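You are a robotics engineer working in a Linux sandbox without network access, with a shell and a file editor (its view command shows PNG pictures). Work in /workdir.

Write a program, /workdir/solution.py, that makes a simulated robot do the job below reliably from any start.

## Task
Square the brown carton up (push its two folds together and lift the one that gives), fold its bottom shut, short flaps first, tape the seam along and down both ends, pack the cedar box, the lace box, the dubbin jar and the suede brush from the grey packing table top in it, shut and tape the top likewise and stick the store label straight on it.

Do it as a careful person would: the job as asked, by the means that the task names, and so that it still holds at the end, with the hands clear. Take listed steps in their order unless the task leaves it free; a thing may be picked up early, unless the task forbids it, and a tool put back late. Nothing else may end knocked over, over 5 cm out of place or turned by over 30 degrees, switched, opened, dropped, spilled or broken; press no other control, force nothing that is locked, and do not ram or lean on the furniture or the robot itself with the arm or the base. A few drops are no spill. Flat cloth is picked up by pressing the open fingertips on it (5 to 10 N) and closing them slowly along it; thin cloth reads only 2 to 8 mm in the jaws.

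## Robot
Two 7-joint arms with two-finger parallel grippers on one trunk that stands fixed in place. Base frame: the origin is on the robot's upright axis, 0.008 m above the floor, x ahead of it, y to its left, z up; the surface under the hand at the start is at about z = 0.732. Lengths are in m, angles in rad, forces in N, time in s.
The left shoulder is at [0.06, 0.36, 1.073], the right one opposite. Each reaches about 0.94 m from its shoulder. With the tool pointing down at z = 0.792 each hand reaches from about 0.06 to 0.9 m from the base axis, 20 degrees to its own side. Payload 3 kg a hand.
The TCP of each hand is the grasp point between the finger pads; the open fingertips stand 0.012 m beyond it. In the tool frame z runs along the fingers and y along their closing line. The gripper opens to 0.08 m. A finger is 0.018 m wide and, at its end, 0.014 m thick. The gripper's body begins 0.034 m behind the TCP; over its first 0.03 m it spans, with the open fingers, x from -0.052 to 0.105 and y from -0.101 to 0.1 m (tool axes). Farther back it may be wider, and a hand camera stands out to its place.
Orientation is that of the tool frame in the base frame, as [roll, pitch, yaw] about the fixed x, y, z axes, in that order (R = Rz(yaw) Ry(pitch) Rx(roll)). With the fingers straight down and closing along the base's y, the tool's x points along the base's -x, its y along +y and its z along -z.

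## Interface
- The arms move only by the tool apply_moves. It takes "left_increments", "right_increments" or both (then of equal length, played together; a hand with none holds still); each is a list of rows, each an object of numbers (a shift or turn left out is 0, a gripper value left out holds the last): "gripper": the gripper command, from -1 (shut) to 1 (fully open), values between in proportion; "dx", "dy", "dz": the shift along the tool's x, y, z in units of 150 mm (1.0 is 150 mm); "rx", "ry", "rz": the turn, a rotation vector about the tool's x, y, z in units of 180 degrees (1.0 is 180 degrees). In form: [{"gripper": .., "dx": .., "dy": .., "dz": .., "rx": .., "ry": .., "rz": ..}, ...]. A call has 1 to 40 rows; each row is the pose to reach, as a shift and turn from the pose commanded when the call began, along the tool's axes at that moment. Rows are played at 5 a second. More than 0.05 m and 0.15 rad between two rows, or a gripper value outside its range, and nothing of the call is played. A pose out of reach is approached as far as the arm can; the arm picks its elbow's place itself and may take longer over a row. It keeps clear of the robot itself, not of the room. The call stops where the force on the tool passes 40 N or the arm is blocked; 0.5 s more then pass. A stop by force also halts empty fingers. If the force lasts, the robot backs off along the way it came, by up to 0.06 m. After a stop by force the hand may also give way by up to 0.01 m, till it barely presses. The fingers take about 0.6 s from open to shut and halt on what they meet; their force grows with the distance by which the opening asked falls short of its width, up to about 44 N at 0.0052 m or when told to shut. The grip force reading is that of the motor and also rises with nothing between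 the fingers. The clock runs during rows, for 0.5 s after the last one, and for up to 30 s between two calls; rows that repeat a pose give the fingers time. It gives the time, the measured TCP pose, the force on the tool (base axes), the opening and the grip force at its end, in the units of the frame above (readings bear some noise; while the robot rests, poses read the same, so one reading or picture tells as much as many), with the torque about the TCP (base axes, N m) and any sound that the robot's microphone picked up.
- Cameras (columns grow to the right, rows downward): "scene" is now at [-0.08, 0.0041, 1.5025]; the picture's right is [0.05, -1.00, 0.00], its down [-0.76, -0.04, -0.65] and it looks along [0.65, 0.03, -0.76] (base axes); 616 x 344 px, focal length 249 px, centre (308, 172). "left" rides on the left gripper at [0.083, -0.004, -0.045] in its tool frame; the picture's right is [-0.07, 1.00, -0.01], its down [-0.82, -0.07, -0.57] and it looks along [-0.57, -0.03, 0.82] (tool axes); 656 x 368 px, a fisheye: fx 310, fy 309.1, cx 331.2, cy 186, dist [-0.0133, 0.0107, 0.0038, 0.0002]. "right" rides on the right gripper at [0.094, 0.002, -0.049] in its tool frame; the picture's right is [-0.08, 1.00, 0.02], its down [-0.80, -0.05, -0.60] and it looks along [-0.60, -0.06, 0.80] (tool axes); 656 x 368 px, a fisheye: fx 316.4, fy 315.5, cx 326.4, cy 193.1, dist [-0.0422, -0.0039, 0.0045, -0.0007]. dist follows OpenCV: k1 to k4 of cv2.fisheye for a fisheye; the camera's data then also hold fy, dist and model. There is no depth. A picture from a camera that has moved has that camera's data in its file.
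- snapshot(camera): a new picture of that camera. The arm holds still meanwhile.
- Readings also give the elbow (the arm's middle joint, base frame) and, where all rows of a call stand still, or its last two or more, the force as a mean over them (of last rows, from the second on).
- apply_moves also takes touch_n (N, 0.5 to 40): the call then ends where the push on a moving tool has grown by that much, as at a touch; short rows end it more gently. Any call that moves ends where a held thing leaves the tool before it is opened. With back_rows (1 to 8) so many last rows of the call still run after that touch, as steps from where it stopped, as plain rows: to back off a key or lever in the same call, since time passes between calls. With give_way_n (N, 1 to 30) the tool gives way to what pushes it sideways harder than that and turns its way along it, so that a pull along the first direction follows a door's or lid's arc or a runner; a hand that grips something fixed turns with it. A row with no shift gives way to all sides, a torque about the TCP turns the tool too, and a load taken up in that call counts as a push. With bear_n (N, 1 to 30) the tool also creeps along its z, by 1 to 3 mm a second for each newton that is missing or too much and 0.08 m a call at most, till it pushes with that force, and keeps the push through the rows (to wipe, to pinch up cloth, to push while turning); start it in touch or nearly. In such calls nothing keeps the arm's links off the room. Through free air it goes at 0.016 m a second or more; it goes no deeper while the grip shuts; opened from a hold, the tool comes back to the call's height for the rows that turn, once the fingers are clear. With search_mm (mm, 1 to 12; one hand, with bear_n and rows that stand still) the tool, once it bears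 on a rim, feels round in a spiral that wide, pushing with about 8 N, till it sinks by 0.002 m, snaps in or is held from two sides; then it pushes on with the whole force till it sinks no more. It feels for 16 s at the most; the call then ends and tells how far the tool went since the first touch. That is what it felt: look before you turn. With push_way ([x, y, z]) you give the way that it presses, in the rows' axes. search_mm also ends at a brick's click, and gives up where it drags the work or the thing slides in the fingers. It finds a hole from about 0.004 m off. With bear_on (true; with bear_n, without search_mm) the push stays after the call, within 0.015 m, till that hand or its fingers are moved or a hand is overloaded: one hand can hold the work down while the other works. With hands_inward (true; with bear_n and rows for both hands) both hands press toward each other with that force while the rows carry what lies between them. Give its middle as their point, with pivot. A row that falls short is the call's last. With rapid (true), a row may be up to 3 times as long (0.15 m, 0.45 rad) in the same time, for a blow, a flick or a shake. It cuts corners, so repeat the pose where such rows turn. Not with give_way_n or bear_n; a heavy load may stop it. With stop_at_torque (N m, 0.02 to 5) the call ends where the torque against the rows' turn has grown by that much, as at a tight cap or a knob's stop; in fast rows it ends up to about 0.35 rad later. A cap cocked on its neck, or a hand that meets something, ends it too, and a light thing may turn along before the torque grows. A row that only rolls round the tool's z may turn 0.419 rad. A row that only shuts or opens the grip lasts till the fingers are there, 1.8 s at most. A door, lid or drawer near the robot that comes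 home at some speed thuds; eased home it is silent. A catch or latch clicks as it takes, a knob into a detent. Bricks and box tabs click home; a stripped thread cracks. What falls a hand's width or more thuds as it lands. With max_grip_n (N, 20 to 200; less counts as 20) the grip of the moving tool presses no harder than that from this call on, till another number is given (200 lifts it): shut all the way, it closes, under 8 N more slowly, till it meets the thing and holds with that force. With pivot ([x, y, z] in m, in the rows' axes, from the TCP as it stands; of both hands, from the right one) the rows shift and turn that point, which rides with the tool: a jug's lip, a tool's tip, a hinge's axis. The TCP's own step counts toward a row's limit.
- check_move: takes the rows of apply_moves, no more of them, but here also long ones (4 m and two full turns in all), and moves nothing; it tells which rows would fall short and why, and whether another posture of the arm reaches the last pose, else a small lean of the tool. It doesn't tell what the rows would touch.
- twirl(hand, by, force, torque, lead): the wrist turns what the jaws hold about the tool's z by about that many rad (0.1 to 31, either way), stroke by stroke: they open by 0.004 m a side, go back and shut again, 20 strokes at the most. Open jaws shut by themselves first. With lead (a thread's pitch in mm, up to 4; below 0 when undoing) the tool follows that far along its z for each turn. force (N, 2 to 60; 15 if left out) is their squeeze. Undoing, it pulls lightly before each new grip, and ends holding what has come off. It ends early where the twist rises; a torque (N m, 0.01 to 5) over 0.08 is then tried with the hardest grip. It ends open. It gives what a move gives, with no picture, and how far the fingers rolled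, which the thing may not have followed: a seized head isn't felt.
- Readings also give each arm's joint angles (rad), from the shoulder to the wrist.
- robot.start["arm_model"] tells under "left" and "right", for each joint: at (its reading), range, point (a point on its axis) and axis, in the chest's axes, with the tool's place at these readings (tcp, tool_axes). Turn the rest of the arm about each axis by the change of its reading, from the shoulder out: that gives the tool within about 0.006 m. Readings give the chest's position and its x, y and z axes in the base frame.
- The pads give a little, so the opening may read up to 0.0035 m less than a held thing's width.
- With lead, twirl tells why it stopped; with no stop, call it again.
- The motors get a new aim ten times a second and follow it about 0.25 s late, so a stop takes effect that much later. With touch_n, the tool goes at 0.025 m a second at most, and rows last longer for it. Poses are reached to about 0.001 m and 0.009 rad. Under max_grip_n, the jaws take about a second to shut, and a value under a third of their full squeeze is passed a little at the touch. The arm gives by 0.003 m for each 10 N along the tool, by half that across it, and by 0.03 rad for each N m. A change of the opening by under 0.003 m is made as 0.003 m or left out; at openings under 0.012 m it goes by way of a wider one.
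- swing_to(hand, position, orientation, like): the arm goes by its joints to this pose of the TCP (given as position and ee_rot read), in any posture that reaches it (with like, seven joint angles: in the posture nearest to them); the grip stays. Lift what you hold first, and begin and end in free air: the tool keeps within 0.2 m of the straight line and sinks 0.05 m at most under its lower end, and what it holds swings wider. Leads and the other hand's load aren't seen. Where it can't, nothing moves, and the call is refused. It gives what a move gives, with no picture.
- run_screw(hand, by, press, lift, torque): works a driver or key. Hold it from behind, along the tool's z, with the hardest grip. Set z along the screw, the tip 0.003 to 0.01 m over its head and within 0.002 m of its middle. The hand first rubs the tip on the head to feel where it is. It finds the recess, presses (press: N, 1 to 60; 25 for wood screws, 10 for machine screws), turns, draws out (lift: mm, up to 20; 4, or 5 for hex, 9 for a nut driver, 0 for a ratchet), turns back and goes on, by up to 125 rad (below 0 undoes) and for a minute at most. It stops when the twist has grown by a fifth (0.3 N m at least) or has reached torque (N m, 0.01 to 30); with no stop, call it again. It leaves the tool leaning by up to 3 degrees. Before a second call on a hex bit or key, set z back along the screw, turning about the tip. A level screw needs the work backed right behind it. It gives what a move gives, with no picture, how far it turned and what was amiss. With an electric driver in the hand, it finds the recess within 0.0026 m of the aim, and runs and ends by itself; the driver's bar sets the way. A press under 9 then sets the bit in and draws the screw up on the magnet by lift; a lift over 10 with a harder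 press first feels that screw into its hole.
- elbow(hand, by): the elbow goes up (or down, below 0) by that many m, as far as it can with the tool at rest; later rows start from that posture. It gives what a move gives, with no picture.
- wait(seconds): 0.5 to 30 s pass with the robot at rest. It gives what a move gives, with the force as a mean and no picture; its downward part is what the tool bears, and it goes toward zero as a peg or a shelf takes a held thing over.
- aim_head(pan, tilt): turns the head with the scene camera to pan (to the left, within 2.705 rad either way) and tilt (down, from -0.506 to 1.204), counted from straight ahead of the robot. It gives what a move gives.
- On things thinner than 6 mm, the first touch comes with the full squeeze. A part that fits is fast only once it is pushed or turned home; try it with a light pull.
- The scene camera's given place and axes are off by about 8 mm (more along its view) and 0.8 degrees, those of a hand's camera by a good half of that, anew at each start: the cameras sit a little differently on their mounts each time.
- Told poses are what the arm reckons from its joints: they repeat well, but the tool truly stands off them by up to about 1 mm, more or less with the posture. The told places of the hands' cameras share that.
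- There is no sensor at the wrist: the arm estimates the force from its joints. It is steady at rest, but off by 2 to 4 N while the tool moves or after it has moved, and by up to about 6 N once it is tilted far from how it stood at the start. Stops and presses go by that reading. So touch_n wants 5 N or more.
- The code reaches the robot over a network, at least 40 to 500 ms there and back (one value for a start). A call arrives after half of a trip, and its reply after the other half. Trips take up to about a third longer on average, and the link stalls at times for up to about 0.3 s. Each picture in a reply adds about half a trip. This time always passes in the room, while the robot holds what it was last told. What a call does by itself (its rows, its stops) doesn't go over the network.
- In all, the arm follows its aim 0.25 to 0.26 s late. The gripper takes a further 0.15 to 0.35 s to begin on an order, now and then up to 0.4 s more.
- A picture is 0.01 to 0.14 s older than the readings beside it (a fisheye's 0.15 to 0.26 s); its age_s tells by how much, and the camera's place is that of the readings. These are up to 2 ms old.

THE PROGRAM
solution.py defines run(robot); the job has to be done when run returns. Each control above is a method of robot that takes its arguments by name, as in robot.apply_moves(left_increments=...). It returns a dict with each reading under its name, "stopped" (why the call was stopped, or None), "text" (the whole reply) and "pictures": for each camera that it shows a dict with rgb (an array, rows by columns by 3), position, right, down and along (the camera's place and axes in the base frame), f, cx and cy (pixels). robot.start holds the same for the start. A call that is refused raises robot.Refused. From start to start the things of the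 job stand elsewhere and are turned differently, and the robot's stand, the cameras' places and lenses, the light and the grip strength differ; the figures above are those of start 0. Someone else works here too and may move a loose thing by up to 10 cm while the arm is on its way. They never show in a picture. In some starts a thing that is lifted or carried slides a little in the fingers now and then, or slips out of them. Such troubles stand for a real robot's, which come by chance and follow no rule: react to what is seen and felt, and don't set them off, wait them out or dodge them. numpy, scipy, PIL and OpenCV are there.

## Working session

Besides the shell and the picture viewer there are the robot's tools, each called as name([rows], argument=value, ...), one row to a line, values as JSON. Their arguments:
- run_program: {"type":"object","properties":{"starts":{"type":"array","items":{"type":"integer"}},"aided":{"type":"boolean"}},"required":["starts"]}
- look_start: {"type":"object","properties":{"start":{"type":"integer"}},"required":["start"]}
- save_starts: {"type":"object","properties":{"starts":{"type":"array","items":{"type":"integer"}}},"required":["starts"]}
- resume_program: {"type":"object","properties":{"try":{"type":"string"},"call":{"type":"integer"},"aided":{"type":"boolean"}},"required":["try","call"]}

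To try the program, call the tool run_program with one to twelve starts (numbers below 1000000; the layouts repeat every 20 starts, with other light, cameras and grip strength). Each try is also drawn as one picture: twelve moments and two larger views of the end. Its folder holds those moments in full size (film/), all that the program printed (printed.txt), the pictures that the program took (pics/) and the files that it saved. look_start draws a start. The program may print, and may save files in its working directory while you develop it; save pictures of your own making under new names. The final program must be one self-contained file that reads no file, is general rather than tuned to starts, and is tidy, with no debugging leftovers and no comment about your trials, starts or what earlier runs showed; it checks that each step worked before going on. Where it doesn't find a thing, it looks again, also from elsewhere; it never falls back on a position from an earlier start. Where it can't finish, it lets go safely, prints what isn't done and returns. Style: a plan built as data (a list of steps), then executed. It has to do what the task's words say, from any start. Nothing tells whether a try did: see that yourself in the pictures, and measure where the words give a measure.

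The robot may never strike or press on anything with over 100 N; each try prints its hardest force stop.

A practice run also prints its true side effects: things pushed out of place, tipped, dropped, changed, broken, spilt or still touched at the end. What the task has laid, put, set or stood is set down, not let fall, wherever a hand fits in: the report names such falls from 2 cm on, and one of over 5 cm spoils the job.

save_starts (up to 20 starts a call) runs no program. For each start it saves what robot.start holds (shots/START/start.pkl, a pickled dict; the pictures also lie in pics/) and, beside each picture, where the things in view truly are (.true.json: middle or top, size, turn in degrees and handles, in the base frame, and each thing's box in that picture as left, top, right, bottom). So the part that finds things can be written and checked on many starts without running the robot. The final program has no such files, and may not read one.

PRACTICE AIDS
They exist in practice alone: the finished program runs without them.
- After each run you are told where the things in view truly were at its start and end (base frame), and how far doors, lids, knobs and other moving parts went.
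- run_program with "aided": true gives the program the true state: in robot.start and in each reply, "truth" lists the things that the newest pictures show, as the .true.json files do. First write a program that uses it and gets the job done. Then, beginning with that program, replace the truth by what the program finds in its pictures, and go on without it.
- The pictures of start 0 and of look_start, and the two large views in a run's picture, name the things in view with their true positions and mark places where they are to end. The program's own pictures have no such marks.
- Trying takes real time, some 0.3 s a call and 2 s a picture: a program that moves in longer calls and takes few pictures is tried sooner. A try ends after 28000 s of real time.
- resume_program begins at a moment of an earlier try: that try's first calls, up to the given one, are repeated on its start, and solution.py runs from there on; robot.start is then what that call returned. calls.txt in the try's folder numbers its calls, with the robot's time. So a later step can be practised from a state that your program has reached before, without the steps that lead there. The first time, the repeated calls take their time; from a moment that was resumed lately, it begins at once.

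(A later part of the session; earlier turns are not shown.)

```bash
cd /workdir && sed -n 400,780p src/60_steps.py; cat src/70_plan.py
```

```text
    The fingers' friction keeps it from hanging plumb, so the hand rocks to and fro to point its nose the right way.
    """
    arms = bench.arms

    def follow(*poses):
        arms.move('right', *[within_reach('right', pose) for pose in poses], step=0.015)

    grip_fallen_gun(bench, 'right', at_handle_end(place, side, lean), 20, (0.015, 0.028))
    past_carton = bench.work.local([place(0.1), place(0.2)])[:, 1].max() > -0.13
    height = 0.31 + (bench.work.local(bench.carton.rim(z=FLAP))[2] if past_carton else 0.14)
    rise = height - landing.local(place.origin)[2]
    follow(*[at_handle_end(place, side, lean * cos(angle), 0.1 - 0.1 * cos(angle), rise * sin(angle))
             for angle in range(15, 91, 15)],
           *[at_handle_end(landing.shifted(s=GUN_HANDLE_Y), -1, rock, 0, up)
             for rock, up in ((-35, height), (-35, 0.4), (30, 0.38), (30, 0.32))])
    arms.shift('right', -0.08 * Z, step=0.003, touch_n=7)
    *way, end = laying_gun(landing, landing.local(arms.pose('right').p)[2])
    follow(*way)
    put_gun_down(bench, 'right', end)


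def remedies(bench, gun):
    """The moves that may help with a fallen gun, best first, each with its arguments or with None if it cannot be."""
    table, home, face_up = bench.things['table'], bench.gun_place, right_side_up(gun)
    standing = [*bench.solids_round('tape gun'), bench.carton.bulk,
                bench.things['label'].world(block(LABEL_LENGTH, LABEL_WIDTH, FEEDER_HEIGHT))]
    solids = [*standing, table.world(block(2, 2, 0.002, foot=-0.1))]

    def is_safe(gun):
        return on_table(table, gun.world(GUN_AXLE)) > 0.07

    def can_go_home(gun):
        return choose_swing(gun, solids, 0.015) or face_up and choose_carry(gun, solids, [lying_gun(home)])

    def can_be_lifted(gun, hands=('right',)):
        return choose_swing(gun, solids, 0.015) or any(any(gun_grips(hand, gun, solids, 0.015)) for hand in hands)

    def is_nearer(moved):
        return np.linalg.norm(moved.p - home.origin) < np.linalg.norm(gun.p - home.origin) - 0.04

    if face_up:
        yield carry_gun, choose_carry(gun, solids, [lying_gun(home)])
    swing = choose_swing(gun, solids, 0.004)
    if swing:
        landing = max(places_round(home, (-24, -12, 0, 12, 24))[:60], key=lambda place: min(
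            0.004, clearance(gun_shape(lying_gun(place)), standing) + 0.01,
            *(ease('right', pose, solids) for pose in laying_gun(place, 0.3)[3:])))
        yield swing_gun, (landing, *swing)
    spots = (lying_gun(place, face_up) for centre in (home, home.moved((gun.p - home.origin) * [1, 1, 0]))
             for place in places_round(centre, range(-180, 180, 30)))
    vacant = (spot for spot in spots if is_safe(spot) and clearance(gun_shape(spot), standing) > 0.015)
    yield carry_gun, choose_carry(gun, solids, filter(can_go_home, vacant), ('right', 'left'))
    for gap in (0.008, -0.02):      # at need the gun may nudge what stands in its way
        for is_better in (can_be_lifted, functools.partial(can_be_lifted, hands=['left']), is_nearer):
            yield stroke, choose_shove(gun, standing, lambda moved: is_safe(moved) and is_better(moved), gap)


def recover_gun(bench):
    """Bring a gun that has slipped from the fingers back to about its place, right side up."""
    for _ in range(7):
        bench.see_carton({'flaps': HALF_SHUT}, {'flaps': SHUT})
        gun = see_fallen_gun(bench)
        place = Place([*gun.p[:2], bench.gun_place.origin[2]], heading(gun.R[:, 0]))
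        if gun.R[2, 2] > cos(12) and place.near(bench.gun_place, 0.03, 15):
            bench.things['tape gun'] = place
            return
        move, arguments = next((remedy for remedy in remedies(bench, gun) if remedy[1]), (None, None))
        expect(move, 'the hands have no room at the fallen tape gun')
        log('REMEDY', move.__name__, arguments[2:] if move is swing_gun else (arguments[0], arguments[-1]))  # DEV
        move(bench, *arguments)
    raise Trouble('the tape gun does not lie as it should')


class Roller:
    """The held gun's roller at the carton's face. A stage is its axle's (e, up) and the gun's pitch."""

    def __init__(self, arms, face, seat):
        self.arms, self.face, self.seat, self.opening = arms, face, seat, arms.width('right')

    def roll(self, *stages, **options):
        """Tells how far the roller then stands off its aim (e, up)."""
        arms, face, seat = self.arms, self.face, self.seat
        arms.move('right', *[taping(face, *stage, seat) for stage in stages], **options)
        expect(arms.width('right') < self.opening + 0.003, 'the gun is caught and twists in the fingers')
        log('ROLL', stages[-1][2], 'aim', (np.array(stages[-1][:2]) * 1000).round(1), 'give', ((face.local(gun_in_hand(arms.pose('right'), seat, GUN_ROLLER))[::2] - stages[-1][:2]) * 1000).round(1))  # DEV
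        return face.local(gun_in_hand(arms.pose('right'), seat, GUN_ROLLER))[::2] - stages[-1][:2]

    def press(self, touch, way, pitch, newtons, give):
        """Press on where it is to touch, judging the force by the arm's give (m per N). Tells how deep it is aimed."""
        def lag(depth):
            return -self.roll((*np.add(touch, np.multiply(way, depth)), pitch), step=0.004, hold=1) @ way

        free, depth = lag(-0.01), 0.001
        push = (lag(depth) - free) / give
        for _ in range(3):
            depth += (newtons - push) * give + 0.001 * (push < 2)
            push = (lag(depth) - free) / give
            grip_gives = self.arms.width('right') > self.opening + 0.0006
            if push > 0.8 * newtons or grip_gives:
                break
        return depth


def tape_up_far_end(arms, roller):
    face, r = roller.face, ROLLER_RADIUS
    over_seam = taping(face, END - 0.01, r + 0.008, 88, roller.seat)
    arms.move('right', over_seam.moved(0.135 * Z - 0.17 * face.s))
    expect(lower_gun(arms, over_seam) < 0.002, 'the gun has slid in the fingers')
    roller.roll((END + r + 0.02, r + 0.012, 88), (END + r + 0.014, -0.055, 88), step=0.02)
    depth = roller.press((END + r, -0.055), (-1, 0), 88, newtons=8.5, give=0.0011)
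    roller.roll((END + r - depth, -0.003, 88), (END + r - 0.003, 0.008, 88), (END + 0.005, r + 0.012, 88), step=0.007)


def tape_along_seam(arms, roller):
    """The left hand lets go of the flaps once the tape holds them."""
    r = ROLLER_RADIUS
    depth = roller.press((END - 0.009, r), (0, -1), 88, newtons=13, give=0.0003)
    expect(roller.roll((END - 0.009, r - depth, 88))[0] < 0.004, 'the roller slides off the far edge')
    roller.roll((0.02, r - depth, 88), step=0.01, hold=1)
    arms.shift('left', 0.03 * Z, step=0.01)
    arms.shift('left', 0.2 * roller.face.s + 0.05 * Z)
    arms.settle('left')
    roller.roll((-0.045, r - depth, 80), (0.002 - END, r - depth, 72), (-END - 0.01, r + 0.004 - depth, 70), step=0.01)
    roller.seat = (roller.seat[0] + depth - 0.004, roller.seat[1])
    roller.roll(*[(-END - r - 0.008, r, pitch) for pitch in range(70, 17, -13)], step=0.02)


def tape_down_near_end(arms, roller):
    """The left hand holds the carton down meanwhile."""
    face, r = roller.face, ROLLER_RADIUS
    arms.move('left', *[pressing(face, 0.05, s, up, 0.06) for s, up in ((0.2, 0.07), (0, 0.07), (0, 0.025))])
    arms.move('left', pressing(face, 0.05, 0, 0, 0.06), step=0.005)
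    arms.bear('left', 18)
    roller.roll((-END - r - 0.012, -0.006, 18), step=0.008)
    depth = roller.press((-END - r, -0.006), (1, 0), 18, newtons=8.5, give=0.0005)
    roller.roll((depth + 0.001 - END - r, -0.05, 18), step=0.007, hold=1)
    roller.roll(*[(-END - r - 0.012, up, pitch) for up, pitch in ((-0.05, 18), (-0.01, 25), (0.04, 40))], step=0.015)
    arms.shift('left', 0.04 * Z, step=0.015)
    arms.settle('left')


def tape_seen(views, face, points):
    """The share of points along the seam where the colour differs from that of the board on both sides."""
    across = np.linspace([-0.046, -0.017, 0.032], [-0.032, 0.017, 0.046], 8)
    differences = []
    for view in views:
        pixels = view.pixels(face.world(np.reshape(points, (-1, 1, 1, 3)) + across[..., None] * Y))
        colours = np.log(np.median([sample(channel, pixels) for channel in cv2.split(view.rgb)], axis=2))
        differences.append(np.linalg.norm(np.diff(colours), axis=0).min(1) * view.shows(pixels).all((1, 2)))
    log('TAPE', np.max(differences, axis=0).round(2))  # DEV
    return np.mean(np.max(differences, axis=0) > 0.13)


def is_taped(bench):
    """Whether tape is seen all along the shut carton's seam and down both of its ends."""
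    face = bench.carton.face
    over_ends = {hand: Pose(face(0.135 * side, 0.06 * side, 0.08), pointing(-Z, side * (face.e + 0.25 * face.s)))
                 for hand, side in SIDE.items()}
    bench.arms.both([within_reach(hand, pose) for hand, pose in over_ends.items()], hold=1)
    views = bench.look(*HANDS)
    ends = [tape_seen([view], face, [(side * END, 0, -down) for down in (0.012, 0.02, 0.028, 0.036)])
            for view, side in zip(views, (1, -1))]
    return min(tape_seen(views, face, patch(LONG - 0.02, 0, 0, count=(17, 1))), *ends) > 0.9


def hold_flaps_shut(arms, face):
    arms.both((holding_long_flaps(face, 0.1, JAW_LIMIT), lookout('right', 0.12, 0.1)))
    arms.move('left', holding_long_flaps(face, 0.06, JAW_LIMIT))
    closing = ((0.02, 0.08), (0.014, 0.065), (0.01, 0.05), (0.006, 0.035))
    arms.move('left', *[holding_long_flaps(face, up, width) for up, width in closing], step=0.008)
    arms.move('left', holding_long_flaps(face, -0.003, 0.035), step=0.003)
    arms.bear('left', 18)


def tape_seam(bench):
    arms = bench.arms
    if bench.gun_place:
        recover_gun(bench)
    face = carton_at_work_place(bench, {'flaps': HALF_SHUT}, {'flaps': SHUT}).face
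    if min(bench.carton.flaps) > 85 and is_taped(bench):
        bench.gun_place = None
        return
    hold_flaps_shut(arms, face)
    seat = fetch_gun(bench)
    bench.rise('right', height=0.42, step=0.025)
    roller = Roller(arms, face, seat)
    for stretch in (tape_up_far_end, tape_along_seam, tape_down_near_end):
        stretch(arms, roller)
    arms.move('left', watching('left', bench.carton.place))
    roller.roll((-0.08, 0.06, 60), (0.05, 0.07, 80))
    return_gun(bench, roller.seat)
    bench.see_carton({'flaps': SHUT})
    expect(is_taped(bench), 'the tape does not run all along the seam and down both ends')


def turn_over(bench):
    """Turn the carton end over end between both hands, a quarter turn at a time."""
    arms, squeeze = bench.arms, 0.0055
    carton = bench.see_carton({}, {'stance': 'on end', 'flaps': SHUT})
    quarters = [(0, 0.025, (0, 0.003), 'on end', SHUT), (90, 0.088, (0.002, 0), 'upright', OPEN)]
    quarters = quarters[('on flaps', 'on end', 'upright').index(carton.stance):]
    if quarters:
        arms.both(clamping(carton.place, *quarters[0][:2], -0.04, 0.12))
    for start, below, lifts, stance, flaps in quarters:
        place = bench.carton.place
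        arms.both(clamping(place, start, below, -0.015, lifts[0]), step=0.03)
        arms.both(clamping(place, start, below, squeeze, lifts[0]), step=0.003, hold=1)
        path = [clamping(place.toward(bench.work, turn / 90), start + turn, below, squeeze, 0.015)
                for turn in range(0, 91, 10)]
        arms.both(*path, step=0.02, turn=0.1, hold=1)
        arms.both(clamping(bench.work, start + 90, below, squeeze, lifts[1]), step=0.003, hold=2)
        expect((arms.force('left') - arms.force('right')) @ bench.work.s / 2 > 3,
               'the carton slipped from between the hands')
        arms.both(clamping(bench.work, start + 90, below, -0.015, lifts[1]), step=0.005)
        bench.carton = Carton(bench.work, stance, 90, flaps)
        if stance == 'upright':
            arms.both(clamping(bench.work, 180, below, -0.025, 0.02), clamping(bench.work, 180, below, -0.08, 0.18))
    expect(bench.see_carton({}, {'stance': 'on end', 'flaps': SHUT}).stance == 'upright', 'the carton is not upright')


def spread_long_flaps(bench):
    arms, rim = bench.arms, bench.see_carton({}, {'flaps': SPREAD}).rim
    arms.both(spreading(rim, 0, 0.16), spreading(rim, 0, 0.1))
    arms.both(*[spreading(rim, angle) for angle in (*range(0, 106, 15), *range(105, 29, -15))], step=0.012)
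    bench.rise(*HANDS)
    expect(max(bench.see_carton({'flaps': SPREAD}, {}).flaps[::2]) < -40, 'a long flap does not stay out of the way')


def stow(bench, name):
    """Set what the left hand holds down in the carton."""
    arms, (roll, tilt, e, s, up), width = bench.arms, GOODS[name].stow, GOODS[name].size[1]
    bench.rise('left')
    if bench.carton.place.local(arms.aim['left'].p)[1] < 0.1:
        arms.move('left', watching('left', bench.carton.place))
    place = bench.see_carton(hands=['right']).place

    def inside(share, above):
        return reaching_in(place, roll * share, tilt, e * share, s, up + above)

    arms.move('left', inside(0, 0.25 - up), inside(0, 0.16 - up))
    try:
        arms.move('left', inside(0, 0.015), step=0.012)
        try:
            arms.move('left', *[inside(share, 0.015 * (1 - share ** 2)) for share in (0.25, 0.5, 0.75, 1)],
                      step=0.005, turn=0.06, hold=1)
            arms.release('left', width + 0.004, width + 0.008, width + 0.014)
            arms.move('left', inside(1, 0.025), inside(0.66, 0.03), inside(0.33, 0.03), step=0.01, turn=0.08)
        finally:
            arms.move('left', inside(0, 0.03), step=0.01, turn=0.08)
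    finally:
        arms.move('left', inside(0, 0.22 - up), step=0.02)


def seen_in_carton(bench, name):
    """Whether a patch of a thing's colour stands out against the carton's floor."""
    place = bench.carton.place
    bench.rise('left', height=0.25)
    bench.arms.move('left', Pose(place(0, -0.005, 0.25), pointing(-Z, place.s), JAW_LIMIT), hold=1)
    view, = bench.look('left')
    pixels = view.pixels(place.world(patch(LONG - 0.04, SHORT - 0.05, 0.04, count=(60, 33))))
    colour, light = (sample(view.contrast(tint), pixels) for tint in (KINDS[name].tint, 'white'))
    log('PACKED', name, (np.percentile(colour, 97) - np.percentile(colour, 30)) / np.percentile(light, 30))  # DEV
    return np.percentile(colour, 97) - np.percentile(colour, 30) > 0.8 * np.percentile(light, 30)


def pack(bench, name):
    things, work = bench.things, bench.carton.place

    def grip(place):
        return easiest_grip(name, place, round_open_carton(things, name, work))

    for _ in range(3):
        if grip(things[name])[1] > 0.001:
            break
        if not move_aside(bench, [name], work.world(working_needs()[1])):
            bench.seek(name, HANDS)
            break
    take(bench, name, lambda place: grip(place)[:1])
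    try:
        stow(bench, name)
    except Slipped:
        if bench.seek(name, HANDS):
            raise
    expect(seen_in_carton(bench, name), f'the {name} is not seen in the carton')
    del things[name]


def peel_label(bench):
    """Pinch the label by a corner of its free end and peel it off the feeder."""
    arms = bench.arms
    label = bench.hover('right', 'label', lambda place: Pose(place(0.02), pointing(-Z, place.e)), [0.2])
    solids = solids_of(bench.things, [name for name in FIXTURES if name != 'label']) + bench.carton.solids

    def margin(pinch):
        return min(0.008, *(ease('right', peeling(label, *pinch, out, 0, 0.02), solids) for out in (0, 0.034)))

    def corner(*stages, **options):
        arms.move('right', *[peeling(label, *pinch, *stage) for stage in stages], **options)

    pinch = max(((1, 0), (1, 20), (1, 40), (-1, 0), (-1, 20)), key=margin)
    corner((0.034, 0.1, 0.02), (0.034, 0.02, 0.02))
    corner((0.034, 0.003, 0.02), (0.019, -0.003, 0.02), (0.004, -0.003, 0.02), (0, -0.003, 0.02), (0, 0, 0.014),
           step=0.004, hold=2)
    corner((0.002, 0.008, 0), step=0.003, hold=4)
    corner((-0.006, 0.033, 0), (-0.006, 0.07, 0), step=0.005)
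    bench.label_pinch, arms.holds['right'] = pinch, Hold(0, lambda: None)      # a peeled label cannot be put back
    corner((-0.006, 0.14, 0), step=0.015)


def see_label(bench, spot):
    """The place of the label near a spot, as seen from straight above; None if it is not there."""
    bench.arms.move('left', Pose(spot(-0.04, 0, 0.14), pointing(-Z, -spot.e), JAW_LIMIT), hold=1)
    views = bench.look('left')
    marks = [('paper', 1, border(LABEL_LENGTH - 0.006, LABEL_WIDTH - 0.005, 0)),
             ('paper', -1, border(LABEL_LENGTH + 0.012, LABEL_WIDTH + 0.012, 0))]
    place, score = search(views, marks, spot, (0.03, 0.03), range(-30, 31, 3), 0.002)
    fit = fit_outline(views, lambda v: Place(v[:3], v[3]).put([block(LABEL_LENGTH, LABEL_WIDTH, 0.0005)]), place.values,
                      [0.01, 0.01, 0.005, 5], 'paper', spans=(0.004, 0.003, 0.002))
    log('LABEL', score, fit.agreement, spot.local(fit.values[:3]), fit.values[3] - spot.yaw, 'true', spot.local(TL()['centre']), wrap(TL()['yaw'] - 90 - spot.yaw, 180), TL()['foot_top_z'])  # DEV
    return Place(fit.values[:3], fit.values[3]) if score > 0.3 and fit.agreement > 0.6 else None


def lay_label(bench):
    """Hold the label over the carton, square it with the seam by sight, and tack its free end down."""
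    arms, face = bench.arms, bench.see_carton().face
    if not arms.holds['right']:
        arms.move('right', lookout('right', 0.12, 0.1))
        if bench.label_spot and see_label(bench, bench.label_spot):
            return
        arms.move('left', watching('left', bench.carton.place))
        peel_label(bench)
    (side, slant), fixtures = bench.label_pinch, solids_of(bench.things, FIXTURES)

    def margin(spot):
        poses = [laying_label(spot, side, slant, 0.021, 0, 0.01, dip) for dip in (3, -8)]
        return min(0.015, *(ease('right', pose, fixtures) for pose in poses))

    def lay(*stage, dip=3, **options):
        arms.move('right', laying_label(aim, side, slant, *stage, dip=dip), **options)

    spots = [face.shifted(e, LABEL_OFF_SEAM) for e in (0, -0.025, 0.025, -0.05, 0.05)]
    bench.label_spot = spot = aim = max(spots, key=margin)
    lay(0.11, 0, 0.1, step=0.03, turn=0.12)
    for _ in range(2):
        lay(0.03, 0, dip=-8, step=0.015, hold=2)
        label = see_label(bench, spot.shifted(z=0.03))
        if not label and arms.width('right') < 0.0001:
            arms.release('right', 0.014)
        expect(label, 'the label is not seen in the fingers')
        aim = Place(spot(*label.local(aim.origin)[:2]), aim.yaw + spot.yaw - label.yaw)
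    lay(0.021, 0, step=0.004)
    arms.shift('left', 0.14 * spot.s)
    arms.move('left', pressing(spot, 0.032 * side, 0.116, 0.1), pressing(spot, 0.032 * side, 0.007, 0.028))
    arms.move('left', pressing(spot, 0.032 * side, 0.007, -0.004), step=0.004, hold=2)
    arms.holds['right'] = None
    lay(0.021, 0.014, hold=3)
    lay(0.021, 0.014, 0.02, step=0.004)
    lay(0.05, 0.014, 0.03, step=0.008)
    lay(0.1, 0.014, 0.1)
    arms.move('left', pressing(spot, 0.032 * side, 0.007, 0.03), step=0.005)


def press_label(bench):
    """Press the label on from the end that is tacked down."""
    arms, spot, side = bench.arms, bench.label_spot, bench.label_pinch[0]
    arms.move('left', pressing(spot, 0.032 * side, 0, 0.04))
    arms.move('left', *[pressing(spot, e * side, 0, up) for e in (0.01, -0.012, -0.034)
                        for up in (0.023, -0.004, -0.004, -0.004, 0.023)],
              step=0.005)
    bench.rise(*HANDS)
    arms.move('right', lookout('right'))
    label = see_label(bench, spot)
    expect(label and abs(label.yaw - spot.yaw) < 4, 'the label does not lie straight on the carton')


def withdraw(bench):
    bench.rise(*HANDS)
    bench.arms.both([lookout(hand) for hand in HANDS])


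# ---------------------------------------------------------------- the plan

Step = namedtuple('Step', 'what do arguments', defaults=[()])
PLAN = [
    Step('find the things', survey),
    Step('make room on the table', make_room),
    Step('slide the flat carton clear', slide_carton),
    Step('square the carton up', square_up),
    Step('stand it bottom up', stand_on_top),
    Step('fold the short bottom flaps', crease_bottom_short_flaps),
    Step('turn the seam toward the robot', turn_lengthwise),
    Step('fold the long bottom flaps', fold_long_flaps),
    Step('tape the bottom', tape_seam),
    Step('turn the carton over', turn_over),
    Step('bend the long top flaps out', spread_long_flaps),
    *(Step(f'pack the {name}', pack, [name]) for name in GOODS),
    Step('fold the short top flaps', crease_top_short_flaps),
    Step('fold the long top flaps', fold_long_flaps),
    Step('tape the top', tape_seam),
    Step('lay the label on', lay_label),
    Step('press the label down', press_label),
    Step('take the hands away', withdraw),
]


def let_go(bench):
    """Take the empty hands clear, then put back what is held. Tells whether all of that worked."""
    arms, worked = bench.arms, True
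    farthest_across_first = sorted(HANDS, key=lambda hand: SIDE[hand] * arms.aim[hand].p[1])
    empty = [hand for hand in farthest_across_first if not arms.holds[hand]]
    moves = (arms.put_back, arms.back_off, functools.partial(bench.rise, height=0.35), bench.park)
    for move, hand in (*itertools.product(moves, empty), *itertools.product(moves, set(HANDS) - set(empty))):
        try:
            move(hand)
        except Trouble as trouble:
            print(f'While freeing the {hand} hand: {trouble}')
            worked = False
    return worked


def attempt(bench, step):
    for _ in range(6):
        try:
            step.do(bench, *step.arguments)
            return True
        except Trouble as trouble:
            print(f'Trying to {step.what}: {trouble}')
        if not any(let_go(bench) for _ in range(4)):
            break
    return False


def run(robot):
    bench = Bench(robot)
    for number, step in enumerate(PLAN):
        if not attempt(bench, step):
            for hand in HANDS:
                lay_down(bench, hand)
            print('Not done:', '; '.join(left.what for left in PLAN[number:]))
            return
    print('The carton is packed, taped and labelled.')
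```

```bash
cd /workdir && cat src/00_head.py src/55_bench.py src/20_arms.py
```

```text
"""Make up the brown carton, pack it, tape it and label it.

The job is the list PLAN at the end of this file; run() carries it out step by step.
Lengths are in metres and angles in degrees, unless a name says otherwise.
"""
import contextlib
import functools
import itertools
import re
from collections import namedtuple

import cv2
import numpy as np
from scipy import ndimage
from scipy.spatial import ConvexHull, cKDTree
from scipy.spatial.transform import Rotation

X, Y, Z = np.eye(3)
HANDS = ('left', 'right')
SIDE = {'left': 1, 'right': -1}

# The carton: its creases, its flaps and its board.
LONG, SHORT, WALL, FLAP, BOARD = 0.22, 0.15, 0.101, 0.076, 0.0035
FLAT_LENGTH, TUBE_LENGTH, FLAT_THICKNESS, FLAT_ANGLE = LONG + SHORT, WALL + 2 * FLAP, 0.012, 2
END = LONG / 2 + BOARD                         # from the middle to the outside of a short wall
RIM_ON_FLAPS, RIM_UPRIGHT = 0.176, 0.1025      # height of the upper long flaps' creases

# About how far the upper flaps (right long, far short, left long, near short) are folded in at each stage.
OPEN, SHORTS_IN, HALF_SHUT, SHUT = (0, 0, 0, 0), (0, 58, 0, 58), (48, 90, 44, 90), (90, 90, 90, 90)
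SPREAD, SPREAD_SHORTS_IN = (-50, 0, -50, 0), (-50, 58, -50, 58)

# The goods: their size; how far from the middle, how deep and at what lean they are gripped;
# and the roll, tilt and place (e, s, up) of the hand that sets them down in the carton.
Good = namedtuple('Good', 'size grip stow')
GOODS = {'suede brush': Good((0.11, 0.036, 0.032), (0.02, 0.004, 17), (-33, 25, 0.0, 0.017, 0.053)),
         'cedar box': Good((0.1, 0.05, 0.036), (0.015, 0.004, 12), (0, 20, 0.004, 0.013, 0.05)),
         'lace box': Good((0.095, 0.04, 0.026), (0.008, 0.004, 15), (-33, 15, -0.004, 0.008, 0.072)),
         'dubbin jar': Good((0.052, 0.052, 0.044), (0.0, 0.008, 8), (0, 8, 0.003, 0.002, 0.083))}

# The tape gun, in its own frame: x toward the nose, z along the roll's axle.
GUN_WIDTH, ROLLER_RADIUS = 0.058, 0.0125
GUN_HANDLE_Y, GUN_ROLLER = -0.017, np.array([0.141, -0.05, GUN_WIDTH / 2])
GUN_SEAT = (-0.029, 0.033)           # x and z of the grip on the handle, with a finger against the roll
HIGH_GUN_SEAT = (-0.029, 0.042)      # keeps the palm above the label feeder

LABEL_LENGTH, LABEL_WIDTH, FEEDER_HEIGHT = 0.09, 0.06, 0.075
LABEL_OFF_SEAM = -0.036      # the label goes on the right long flap
FIXTURES = ('blue store box', 'green store box', 'leaflet', 'tape gun', 'label')
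TABLE_WIDTH, TABLE_HEIGHT = 1.2, 0.74      # the height is a first guess, till it is measured


class Trouble(Exception):
    """A step did not go as it should."""


class Blocked(Trouble):
    """A move was stopped or fell short."""


class Slipped(Trouble):
    """What the hand held is no longer in it."""


def expect(condition, complaint):
    if not condition:
        raise Trouble(complaint)


# ---------------------------------------------------------------- the robot at the table

def lookout(hand, forward=0.0, inward=0.0):
    return Pose(np.array([0.38 + forward, (0.47 - inward) * SIDE[hand], 1.15]), upright(180), JAW_LIMIT)


def watching(hand, place):
    """A hand above and beside a place, with its camera turned on it."""
    outward = SIDE[hand] * Y
    return within_reach(hand, Pose(place(z=0.33) + 0.23 * outward, leaning(-outward, 10, outward), JAW_LIMIT))


class Bench:
    """The robot, and what it knows about the things on the table."""

    def __init__(self, robot):
        self.arms = Arms(robot)
        self.cameras = {'left': Camera((0.003, 0.005)), 'right': Camera((0.003, 0.005)), 'scene': Camera((0.006, 0.01))}
        self.things = {}       # the place of each thing
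        self.bites = itertools.cycle((-0.0008, -0.002, 0.0006))      # heights to try at the fold that gives
        self.carton = self.work = self.squaring = self.label_pinch = self.label_spot = None
        self.gun_place = None      # where the tape gun is to go back to

    def look(self, *names):
        views = []
        for name in names or self.cameras:
            picture = self.arms.call('snapshot', camera=name)['pictures'][name]
            tool = self.arms.pose(name).jaws(self.arms.width(name)) if name in HANDS else None
            views.append(View(self.cameras[name], picture, tool))
        return views

    def watch(self, place, hands=HANDS):
        self.arms.go({hand: [watching(hand, place)] for hand in hands}, hold=1)
        views = self.look(*hands, 'scene')
        for hand in hands:
            self.arms.straighten(hand)
        return views

    def overviews(self, hands=HANDS):
        """Views of the whole table, from one standpoint after another."""
        for forward, inward in ((0, 0), (0.2, 0.1), (0.12, 0.27)):
            self.arms.go({hand: [lookout(hand, forward, inward)] for hand in hands}, hold=1)
            yield self.look(*hands, 'scene')

    def rise(self, *hands, height=0.29, **options):
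        """Take hands straight up, clear of all that is on the table."""
        height += self.things['table'].origin[2] if 'table' in self.things else TABLE_HEIGHT
        low = {hand: height - self.arms.aim[hand].p[2] for hand in hands if self.arms.aim[hand].p[2] < height}
        if low:
            self.arms.go({hand: [within_reach(hand, self.arms.aim[hand].moved(share * up * Z)) for share in (0.5, 1)]
                          for hand, up in low.items()}, **options)
            self.arms.settle(*low)

    def descend(self, hand, pose, hold=1):
        """Take a hand across at its present height, and then straight down to a pose."""
        above = within_reach(hand, pose.moved(max(0, self.arms.aim[hand].p[2] - pose.p[2]) * Z))
        self.arms.move(hand, above, pose, hold=hold)

    def park(self, hand):
        """Take an empty hand to its own side, and the arm into an easy posture."""
        if not self.arms.holds[hand]:
            try:
                self.arms.move(hand, lookout(hand))
            finally:
                self.arms.repose(hand, (0, 0, 0, 2.3, 0, 0.9, 0))

    def solids_round(self, name):
        return solids_of(self.things, [other for other in self.things if other != name]) + self.carton.solids

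    def find_fixture(self, name, first_views, around, reach):
        for views in itertools.chain([first_views], self.overviews()):
            place = find(name, views, around, reach)
            if place:
                return place
        raise Trouble(f'the {name} is nowhere to be seen')

    def find(self, name, views, near=None, **options):
        """Look for a thing near a place or on the whole table, and note where it is."""
        table = self.things['table']
        others = solids_of(self.things, [other for other in self.things if other != name and other not in GOODS])
        others += self.carton.solids + self.carton.place.put([block(LONG, SHORT, RIM_UPRIGHT)])

        def allowed(points):
            in_reach = np.linalg.norm(points - SHOULDER['left' if name in GOODS else 'right'], axis=-1) < 1.0
            vacant = clearance(points[..., None, :] + 0.004 * Z, others) > 0.005
            return in_reach & vacant & (on_table(table, points) > 0)

        around, reach = (near, (0.13, 0.13)) if near else (table.shifted(0.28), (0.28, TABLE_WIDTH / 2))
        place = find(name, views, around, reach, allowed, **options)
        if place:
            self.things[name] = place
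        return place

    def seek(self, name, hands):
        """Look for a thing all over the table, and make sure of it from close by. Tells whether it is there."""
        self.rise(*hands)
        known = dict(self.things)
        round_carton = (self.watch(self.carton.place.shifted(e, 0.06), hands) for e in (0.18, -0.15) if name in GOODS)
        for views in itertools.chain(self.overviews(hands), round_carton):
            place = self.find(name, views)
            for view in self.watch(place, hands)[:-1] if place else ():
                seen = self.find(name, [view], near=place)
                if seen and first_hit(self.carton.solids, view.position, seen(z=0.03)) > 1:
                    return True
            self.things.update(known)
        return False

    def find_again(self, hand, name, near):
        expect(self.find(name, self.look(hand), near) or self.seek(name, [hand]), f'the {name} is nowhere to be seen')

    def hover(self, hand, name, hold, heights):
        """Bring a hand down toward the pose hold(place) at a thing, and find the thing anew from each height."""
        self.rise(hand)
        for _ in range(5):
            for height in heights:
                expected = self.things[name]
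                self.descend(hand, within_reach(hand, hold(expected).moved(height * Z).jaws(JAW_LIMIT)))
                place = self.find(name, self.look(hand), near=expected)
                if not (place and place.near(expected, 0.02, 15)):
                    break
            else:
                return place
            self.rise(hand)
            self.find_again(hand, name, expected)
        raise Trouble(f'the {name} does not stay where it is seen')

    def see_carton(self, *guesses, hands=HANDS):
        """Measure the carton. Each guess tells how it may have changed since it was last seen."""
        guesses = [self.carton._replace(**changes) for changes in guesses or [{}]]
        for views in itertools.chain([self.watch(guesses[0].place, hands)], self.overviews(hands)):
            fits = [fit_carton(views, guess) for guess in guesses]
            if max(fit.agreement for fit in fits) < 0.7:
                fits += [fit_carton(views, relocated(views, guess)) for guess in guesses]
            best = max(fits, key=lambda fit: fit.agreement)
            self.fits = fits  # DEV
            if best.agreement > 0.55:
                self.carton = best.values
                return self.carton
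        raise Trouble('the carton does not look as it should')


# ---------------------------------------------------------------- the arms

ROW_LIMIT, JAW_LIMIT = 40, 0.08
Hold = namedtuple('Hold', 'least_width put_back')
WRIST_STOP = {'left': -40, 'right': 55}     # camera heading that a wrist cannot turn through


def tip_and_twist(hand, R):
    """An orientation as the tipping of the fingers and the twist about them (rad)."""
    z = R[:, 2]
    tipping = unit(np.cross(-Z, z)) * np.arccos(np.clip(-z[2], -1, 1))
    twist = heading(Rotation.from_rotvec(-tipping).apply(R[:, 0]))
    twist = (twist - WRIST_STOP[hand]) % 360 + WRIST_STOP[hand]
    return np.array([tipping[0], tipping[1], np.radians(twist)])


def orientation(angles):
    return Rotation.from_rotvec([angles[0], angles[1], 0]).as_matrix() @ upright(np.degrees(angles[2]))


def angle_between(A, B):
    return Rotation.from_matrix(A.T @ B).magnitude()


def near_miss(report):
    """The number of the row that only just fell short, at the end of the arm's range, if the report tells of one."""
    misses = re.findall(r'row (\d+): .*?short by ([\d.]+) m and ([\d.]+) rad', report)
    if misses and 'meet' not in report and all(float(far) < 0.012 and float(turn) < 0.06 for _, far, turn in misses):
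        return int(misses[0][0])
    return None


class Arms:
    """Moves the hands along poses given in the base frame."""

    def __init__(self, robot):
        self.robot = robot
        self.readings = dict(robot.start)
        self.aim = {hand: self.pose(hand) for hand in HANDS}      # what each hand was last told
        self.holds = dict.fromkeys(HANDS)                         # what each hand holds; only release() opens it

    def pose(self, hand):
        R = Rotation.from_euler('xyz', self.readings[hand + '_ee_rot']).as_matrix()
        return Pose(np.array(self.readings[hand + '_position'], float), R)

    def width(self, hand):
        return float(self.readings[hand + '_gripper_width'])

    def force(self, hand):
        return np.array(self.readings[hand + '_ft_force'], float)

    def call(self, control, **arguments):
        try:
            reply = getattr(self.robot, control)(**arguments)
        except self.robot.Refused as refusal:
            raise Blocked(refusal) from None
        self.readings.update(reply)
        return reply

    def rows(self, paths, step, turn):
        """Paths cut into rows of at most that step (m) and turn (rad), in time with each other."""
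        rows = {hand: [] for hand in paths}
        last = {hand: np.r_[self.aim[hand].p, tip_and_twist(hand, self.aim[hand].R)] for hand in paths}
        for poses in zip(*paths.values()):
            goal = {hand: np.r_[pose.p, tip_and_twist(hand, pose.R)] for hand, pose in zip(paths, poses)}
            gaps = [goal[hand] - last[hand] for hand in paths]
            count = max(max(np.linalg.norm(d[:3]) / step, (np.hypot(*d[3:5]) + abs(d[5])) / turn) for d in gaps)
            count = max(1, int(np.ceil(count - 1e-6)))
            for hand, pose in zip(paths, poses):
                for v in np.linspace(last[hand], goal[hand], count + 1)[1:]:
                    rows[hand].append(Pose(v[:3], orientation(v[3:]), pose.width))
            last = goal
        return rows

    def increments(self, rows):
        arguments = {}
        for hand, poses in rows.items():
            start, coded = self.aim[hand], []
            for pose in poses:
                shift = start.R.T @ (pose.p - start.p) / 0.15
                turn = Rotation.from_matrix(start.R.T @ pose.R).as_rotvec() / np.pi
                row = dict(zip(('dx', 'dy', 'dz', 'rx', 'ry', 'rz'), map(float, [*shift, *turn])))
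                if pose.width is not None:
                    row['gripper'] = -1.0 if self.holds[hand] else float(np.clip(2 * pose.width / JAW_LIMIT - 1, -1, 1))
                coded.append(row)
            arguments[hand + '_increments'] = coded
        return arguments

    def go(self, paths, step=0.04, turn=0.14, hold=0, **options):
        """Play {hand: poses}. Returns whether a touch that was asked for ended the move."""
        rows = {hand: poses + poses[-1:] * hold for hand, poses in self.rows(paths, step, turn).items()}
        alarms = 0
        while any(rows.values()):
            count = min(len(list(itertools.takewhile(lambda pose: angle_between(self.aim[hand].R, pose.R) < 2.9,
                                                     poses[:ROW_LIMIT]))) for hand, poses in rows.items())
            reply = self.call('apply_moves', **self.increments({h: r[:count] for h, r in rows.items()}), **options)
            reason = reply['stopped'] or ('out of reach' if 'out of reach' in reply['text'] else None)
            for hand, poses in rows.items():
                self.aim[hand] = self.pose(hand) if reason else poses[count - 1].jaws(None)
            for hand in rows:
                self.check_hold(hand)
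            if reason and 'left the tool' in reason and alarms < 3:
                alarms += 1
                row = re.search(r'row (\d+)', reason)
                count = int(row.group(1)) - 1 if row else count
            elif reason == 'out of reach' and near_miss(reply['text']):
                count = near_miss(reply['text'])
            elif reason and 'touch_n' in options and 'out of reach' not in reason:
                return True
            elif reason:
                raise Blocked(reason)
            rows = {hand: poses[count:] for hand, poses in rows.items()}
        return False

    def move(self, hand, *poses, **options):
        return self.go({hand: poses}, **options)

    def both(self, *pairs, **options):
        """Play (left pose, right pose) pairs."""
        return self.go(dict(zip(HANDS, zip(*pairs))), **options)

    def shift(self, hand, by, width=None, **options):
        return self.move(hand, self.aim[hand].moved(by).jaws(width), **options)

    def settle(self, *hands):
        """In free air a hand is where it was told to be."""
        for hand in hands:
            self.aim[hand] = self.pose(hand)

    def repose(self, hand, joints):
        """Bring an arm into the posture nearest to these joint angles (rad), if it can, with the hand where it is."""
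        aim = self.aim[hand]
        with contextlib.suppress(Blocked):
            self.call('swing_to', hand=hand, position=aim.p.tolist(), like=[float(angle) for angle in joints],
                      orientation=Rotation.from_matrix(aim.R).as_euler('xyz').tolist())

    def straighten(self, hand):
        """The elbow wanders as an arm works: bring it back in line with the hand."""
        joints = self.readings[hand + '_joint angles']
        if abs(joints[2]) > 0.25:
            self.repose(hand, (joints[0] + joints[2], 0, 0, *joints[3:]))

    def back_off(self, hand):
        self.shift(hand, 0.005 * Z - 0.035 * self.aim[hand].R[:, 2], step=0.01)

    def shut(self, hand, force=200):
        """Shut the jaws, and tell how wide they stay."""
        opening = self.width(hand)
        self.holds[hand] = Hold(0, lambda: self.release(hand, opening))
        self.shift(hand, 0, width=0, hold=4, max_grip_n=force)
        return self.width(hand)

    def pinch_flap(self, hand):
        expect(self.shut(hand) > 0.001, 'the flap is not between the fingers')
        self.holds[hand] = self.holds[hand]._replace(least_width=0.001)

    def put_back(self, hand):
        if self.holds[hand]:
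            self.holds[hand].put_back()

    def check_hold(self, hand):
        if self.holds[hand] and self.width(hand) < self.holds[hand].least_width:
            self.holds[hand] = None
            raise Slipped(f'the {hand} hand is empty')

    def release(self, hand, *widths):
        self.holds[hand] = None
        self.move(hand, *[self.aim[hand].jaws(width) for width in widths], hold=2, max_grip_n=200)

    def bear(self, hand, newtons):
        """Press down with that force; it stays on while the other hand works."""
        aim = self.aim[hand]
        self.move(hand, aim, hold=5, bear_n=newtons, bear_on=True, push_way=[float(v) for v in aim.R.T @ -Z])
        self.aim[hand] = Pose(self.pose(hand).p - 0.0003 * newtons * Z, aim.R)
```

```bash
cd /workdir && cat src/50_layout.py
```

```text
# ---------------------------------------------------------------- making room

SHOULDER = {hand: np.array([0.06, 0.36 * SIDE[hand], 1.073]) for hand in HANDS}
ARM_FOLDED, ARM_STRETCHED = 0.22, 0.712      # from the shoulder to the wrist
CROSSWISE = -90                               # turn of the lying and of the newly stood carton from the work place


def slack(hand, points, directions):
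    """How much an arm has to spare, folding or stretching, with its TCP at the points, pointing those ways."""
    arm = points - 0.207 * directions - SHOULDER[hand]
    axial = (arm * directions).sum(-1)
    length = np.hypot(axial, np.sqrt((arm ** 2).sum(-1) - axial ** 2) - 0.088)
    return np.min(np.minimum(length - ARM_FOLDED, ARM_STRETCHED - length))


def within_reach(hand, pose):
    """A pose in free air, shifted toward the shoulder or away from it as far as the arm needs."""
    inward = unit((SHOULDER[hand] - pose.p) * [1, 1, 0])
    shifts = sorted(np.arange(-0.3, 0.3, 0.005), key=abs)
    return max((pose.moved(shift * inward) for shift in shifts),
               key=lambda pose: min(slack(hand, pose.p, pose.R[:, 2]), 0.01))


def slack_at(place, poses):
    """The least slack of {hand: poses} that are given about the origin and carried out at that place."""
    return min(slack(hand, place.world([pose.p for pose in path]),
                     np.array([pose.R[:, 2] for pose in path]) @ place.axes)
               for hand, path in poses.items())


def ease(hand, pose, solids):
    """The least margin that a pose leaves: to the solids, to the arm's reach and to the stops of the wrist."""
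    twist = np.degrees(tip_and_twist(hand, pose.R)[2])
    from_middle = abs(twist - heading(pose.p - SHOULDER[hand]) - 180 + 45 * SIDE[hand])
    from_stop = min(160 - from_middle, abs(wrap(twist - WRIST_STOP[hand])))
    return min(clearance(pose.world(hand_points(pose.width)), solids),
               slack(hand, pose.p, pose.R[:, 2]), from_stop / 1000)


def arm_ease(hand, pose, solids):
    """The same with room for the bulk of the forearm too, for reaching in past tall things."""
    back, z = SHOULDER[hand] - pose.p, pose.R[:, 2]
    wrist = pose.p - 0.207 * z + 0.088 * unit(back - (back @ z) * z)
    ball = np.vstack([ring(0.11 * cos(dip), -0.11 * sin(dip), count=12) for dip in (0, 30, 60, 80)])
    forearm = np.vstack([wrist + ball, wrist + ball + 0.12 * unit(SHOULDER[hand] + 0.2 * Z - wrist)])
    return min(ease(hand, pose, solids), clearance(forearm, solids))


def underside(*clouds):
    """Of many points, the lowest over each small square of the table."""
    points = np.vstack(clouds)
    points = points[np.argsort(points[:, 2])]
    return points[np.unique(np.rint(points[:, :2] / 0.015), axis=0, return_index=True)[1]]


def swept(poses):
    return [pose.world(hand_points(pose.width or 0)) for path in poses.values() for pose in path]


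def on_table(table, points):
    """How far points lie inside the table's front and side edges."""
    local = table.local(points)
    return np.minimum(local[..., 0], TABLE_WIDTH / 2 - np.abs(local[..., 1]))


def lack(margin, wanted):
    return (np.maximum(wanted - np.asarray(margin), 0) / 0.01) ** 2


def lying_place(work):
    """Where the squared carton is laid down, far enough out for the right hand to get in front of it."""
    return work.shifted(0.02, turn=CROSSWISE)


def squaring_needs():
    """The poses that squaring up takes, and the room, about the flat carton."""
    pairs = [prising(ORIGIN, 2, -0.02), prising(ORIGIN, 2, 0.012), prising(ORIGIN, 45, 0),
             *(overbending(ORIGIN, *stage) for stage in OVERBENDING[::2])]
    poses = dict(zip(HANDS, zip(*pairs)))
    return poses, underside(patch(FLAT_LENGTH, TUBE_LENGTH, 0, count=(13, 9)), *swept(poses))


@functools.lru_cache(None)
def working_needs():
    """The poses that all later steps take, and the room, about the work place."""
    rim, tube = ORIGIN.shifted(z=RIM_UPRIGHT), lying_place(ORIGIN)
    pairs = [clamping(ORIGIN, angle, below, squeeze, 0)
             for below, angles in ((0.025, range(0, 91, 15)), (0.088, range(90, 181, 15)))
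             for angle in angles for squeeze in (0, -0.015)]
    pairs += [overbending(tube.shifted(0.035), *EASING[-1]), overbending(tube.shifted(0.015), *EASING[-1]),
              spreading(rim, 105)]
    pairs += [tuple(on_long_flap(rim, hand, -80) for hand in HANDS)]
    pairs += [on_top_short_flaps(rim, angle, 0.02) for angle in (0, 119)]
    guns = [taping(ORIGIN.shifted(z=height + BOARD), *stage) for height in (RIM_ON_FLAPS, RIM_UPRIGHT)
            for stage in ((0.14, -0.055, 88), (0.14, 0.03, 88), (0.1, 0.155, 88),
                          (-0.135, 0.012, 40), (-0.138, -0.05, 18))]
    left, right = zip(*pairs)
    poses = {'left': left, 'right': [*right, *guns, upending(tube, 0.14, 0, 0), upending(tube, 0.14, 90, 0.02)]}
    gun = wireframe(KINDS['tape gun'].solids)
    cartons = [wireframe(Carton(tube, 'lying', 66).solids),
               wireframe(Carton(ORIGIN, 'upright', 90, (-105, 0, -105, 0)).solids),
               *(ring(radius, 0, count=32) for radius in np.arange(0.01, 0.17, 0.03))]
    return poses, underside(*swept(poses), *(gun_in_hand(pose, GUN_SEAT, gun) for pose in guns), *cartons)


def sliding_path(start, goal, count=7):
    """The flat carton on its way; it gets clear of its neighbours before most of the turn."""
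    return [start.toward(goal, min(1.5 * share, 1), share ** 1.5) for share in np.linspace(0, 1, count)]


def sliding_hold(path):
    """Where on the flat carton (e, s, turn) the fingertips can best follow it along that path."""
    middle = path[0].toward(path[-1], 0.5)
    turn = heading(middle.origin) / 2 - middle.yaw

    def merit(hold):
        tips = np.abs([pose.p[:2] for pose in sliding(ORIGIN, hold, 0)])
        on_sheet = np.min([FLAT_LENGTH / 2 - 0.022, TUBE_LENGTH / 2 - 0.022] - tips)
        reach = min(slack(hand, pose.p, -Z) for place in path for hand, pose in zip(HANDS, sliding(place, hold, 0.05)))
        return 10 * min(on_sheet, 0) + min(reach, 0.03) - 0.05 * np.hypot(*hold[:2])

    return max(itertools.product(np.arange(-0.1, 0.11, 0.02), np.arange(-0.1, 0.11, 0.02), [turn]), key=merit)


def solids_of(things, names):
    return [solid for name in names for solid in things[name].put(KINDS[name].solids)]


def in_the_way(things, name, room):
    return clearance(room, solids_of(things, [name])) < 0.015


def cheapest(places, first_costs, further_cost):
    """The place of the least whole cost; the further cost is worked out only where it can matter."""
    best, least = None, np.inf
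    for k in np.argsort(first_costs)[:600]:
        if first_costs[k] >= least:
            break
        cost = first_costs[k] + further_cost(places[k])
        if cost < least:
            best, least = places[k], cost
    return best


def choose_work_place(things):
    table, (poses, room) = things['table'], working_needs()
    fixtures = solids_of(things, FIXTURES)
    places = [Place((x, y, table.origin[2]), yaw)
              for x in np.arange(0.49, 0.63, 0.01) for y in np.arange(0.02, 0.3, 0.01)
              for yaw in np.arange(0, max(7, 80 * y - 3), 3)]
    wrists = np.array([pose.p - 0.207 * pose.R[:, 2] for pose in poses['right']])
    costs = [lack(slack_at(place, poses), 0.025) + lack(on_table(table, place.world(patch(LONG, SHORT, 0))).min(), 0.02)
             + lack(np.linalg.norm((place.world(wrists) - SHOULDER['left'])[:, :2], axis=1).min(), 0.25)
             + 8 * np.linalg.norm(place.origin[:2] - (0.55, 0.08)) + 0.05 * abs(place.yaw - 4) for place in places]
    at_gun = np.vstack([rearing_gun(things['tape gun'].shifted(e), share).world(hand_points(0.05))
                        for e, share in ((-0.017, 0), (0, 0), (0, 0.25), (0, 0.5), (0, 1))])
    held_shut = [block(LONG + 0.01, SHORT + 0.01, 0.4), block(0.15, 0.21, 0.4, -0.11)]
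    return cheapest(places, costs, lambda place: lack(clearance(place.world(room), fixtures), 0.03)
                    + lack(clearance(at_gun, place.put(held_shut)), 0.025)
                    + 0.3 * sum(in_the_way(things, name, place.world(room)) for name in GOODS))


def choose_squaring_place(things, flat, work):
    table, (poses, room) = things['table'], squaring_needs()
    fixtures, sheet = solids_of(things, FIXTURES), border(FLAT_LENGTH, TUBE_LENGTH, 0.01, (14, 8))
    gap = min(clearance(flat.world(sheet), fixtures), 0.01)
    staying = [name for name in GOODS if not in_the_way(things, name, work.world(working_needs()[1]))]
    places = [flat] + [Place(work(e, s), yaw) for e in np.arange(-0.1, 0.11, 0.02) for s in np.arange(-0.1, 0.15, 0.01)
                       for yaw in range(-120, -59, 10)]
    costs = [lack(slack_at(place, poses), 0.03) + lack(on_table(table, place.world(patch(0.4, WALL, 0))).min(), 0.025)
             + 3 * place.distance(work) + (wrap(place.yaw + 85) / 40) ** 4 + 0.4 * (place is not flat)
             + place.distance(flat) + abs(wrap(place.yaw - flat.yaw)) / 200 for place in places]

    def further_cost(place):
        way = np.vstack([step.world(sheet) for step in sliding_path(flat, place)])
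        return (lack(clearance(place.world(room), fixtures), 0.022) + lack(clearance(way, fixtures), gap)
                + 0.3 * sum(in_the_way(things, name, np.vstack([way, place.world(room)])) for name in staying))

    return cheapest(places, costs, further_cost)


def room_needed(flat, squaring, work):
    sheet = patch(FLAT_LENGTH, TUBE_LENGTH, 0, count=(13, 9))
    return underside(work.world(working_needs()[1]), squaring.world(squaring_needs()[1]),
                     *(step.world(sheet) for step in sliding_path(flat, squaring)))


def grip_turns(name):
    return range(0, 360, 30 if name == 'dubbin jar' else 180)


def easiest_grip(name, place, solids):
    """The turn of the hand that takes a thing best for packing, and the margin that it leaves."""
    margins = {turn: ease('left', gripping(name, place, turn), solids) for turn in grip_turns(name)}
    turn = max(margins, key=lambda turn: min(margins[turn], 0.02) - abs(wrap(place.yaw + turn - 90)) / 1e5)
    return turn, margins[turn]


def round_open_carton(things, name, work):
    """What stands on the table when a thing's turn to be packed has come."""
    later = list(GOODS)[list(GOODS).index(name) + 1:]
    return solids_of(things, [*FIXTURES, *later]) + work.put([block(LONG + 0.03, SHORT + 0.15, RIM_UPRIGHT + FLAP)])


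def can_stay(things, name, room, work):
    return (not in_the_way(things, name, room)
            and easiest_grip(name, things[name], round_open_carton(things, name, work))[1] > 0.007)


def possible_grips(name, place, solids, margin):
    """The turns and leans with which the hand can take a thing, leaving that margin."""
    return [(turn, lean) for lean in (8, 0, 20, -15, 32, -30) for turn in grip_turns(name)
            if ease('left', gripping(name, place, turn, lean), solids) > margin]


def choose_parking(things, name, solids, room, work, margin):
    """The nearest spot out of the way from which a thing can be packed, and a grip to get it there."""
    table, place, shape = things['table'], things[name], wireframe(KINDS[name].solids)
    later, grips = round_open_carton(things, name, work), possible_grips(name, place, solids, margin)[:8]
    spots = [table.shifted(e, s, turn=turn) for e in np.arange(0.05, 0.5, 0.02) for s in np.arange(-0.1, 0.56, 0.02)
             for turn in range(0, 360, 30)]
    low = cKDTree(room[room[:, 2] < table.origin[2] + GOODS[name].size[2] + 0.007, :2])
    spots.sort(key=lambda spot: (work.local(spot.origin)[1] < 0,
                                 spot.distance(place) + abs(wrap(spot.yaw - place.yaw)) / 2000))
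    for spot in spots if grips else ():
        points = spot.world(shape)
        if (on_table(table, points).min() > 0.015 + margin and low.query(points[:, :2])[0].min() > 0.025
                and clearance(points, solids) > 0.012 + 2 * margin and easiest_grip(name, spot, later)[1] > 0.016):
            for grip in grips:
                if ease('left', gripping(name, spot, *grip), solids) > margin:
                    return spot, grip
    return None


def dragging_hold(hand, top, solids):
    """How a hand is turned to drag a thing by its top: as upright as leaves it room."""
    outward = unit((top.origin - SHOULDER[hand]) * [1, 1, 0])
    holds = [max((rot(np.cross(outward, Z), lean) @ upright(top.yaw + turn) for turn in range(0, 360, 10)),
                 key=lambda R: arm_ease(hand, dragging(top, R), solids)) for lean in (0, 15, -15, 30, -30)]
    return max(holds, key=lambda R: min(arm_ease(hand, dragging(top, R), solids), 0.008))


def choose_drag(hand, top, shape, solids, will_do, gap=0.008):
    """The least shift that will do by which a thing of that shape can be dragged, and how the hand is turned."""
    R = dragging_hold(hand, top, solids)
    pose, gap = dragging(top, R), min(clearance(shape, solids) - 0.002, gap)

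    def is_clear(shift):
        return clearance(shape + shift, solids) >= gap and arm_ease(hand, pose.moved(shift), solids) > min(0, gap / 4)

    for length, way in itertools.product(np.arange(0.02, 0.3, 0.01), range(0, 360, 15)) if is_clear(0) else ():
        path = np.linspace(length * top.shifted(turn=way).e, 0, 4, endpoint=False)
        if all(map(is_clear, path)) and will_do(path[0]):
            return path[0], R
    return None
```

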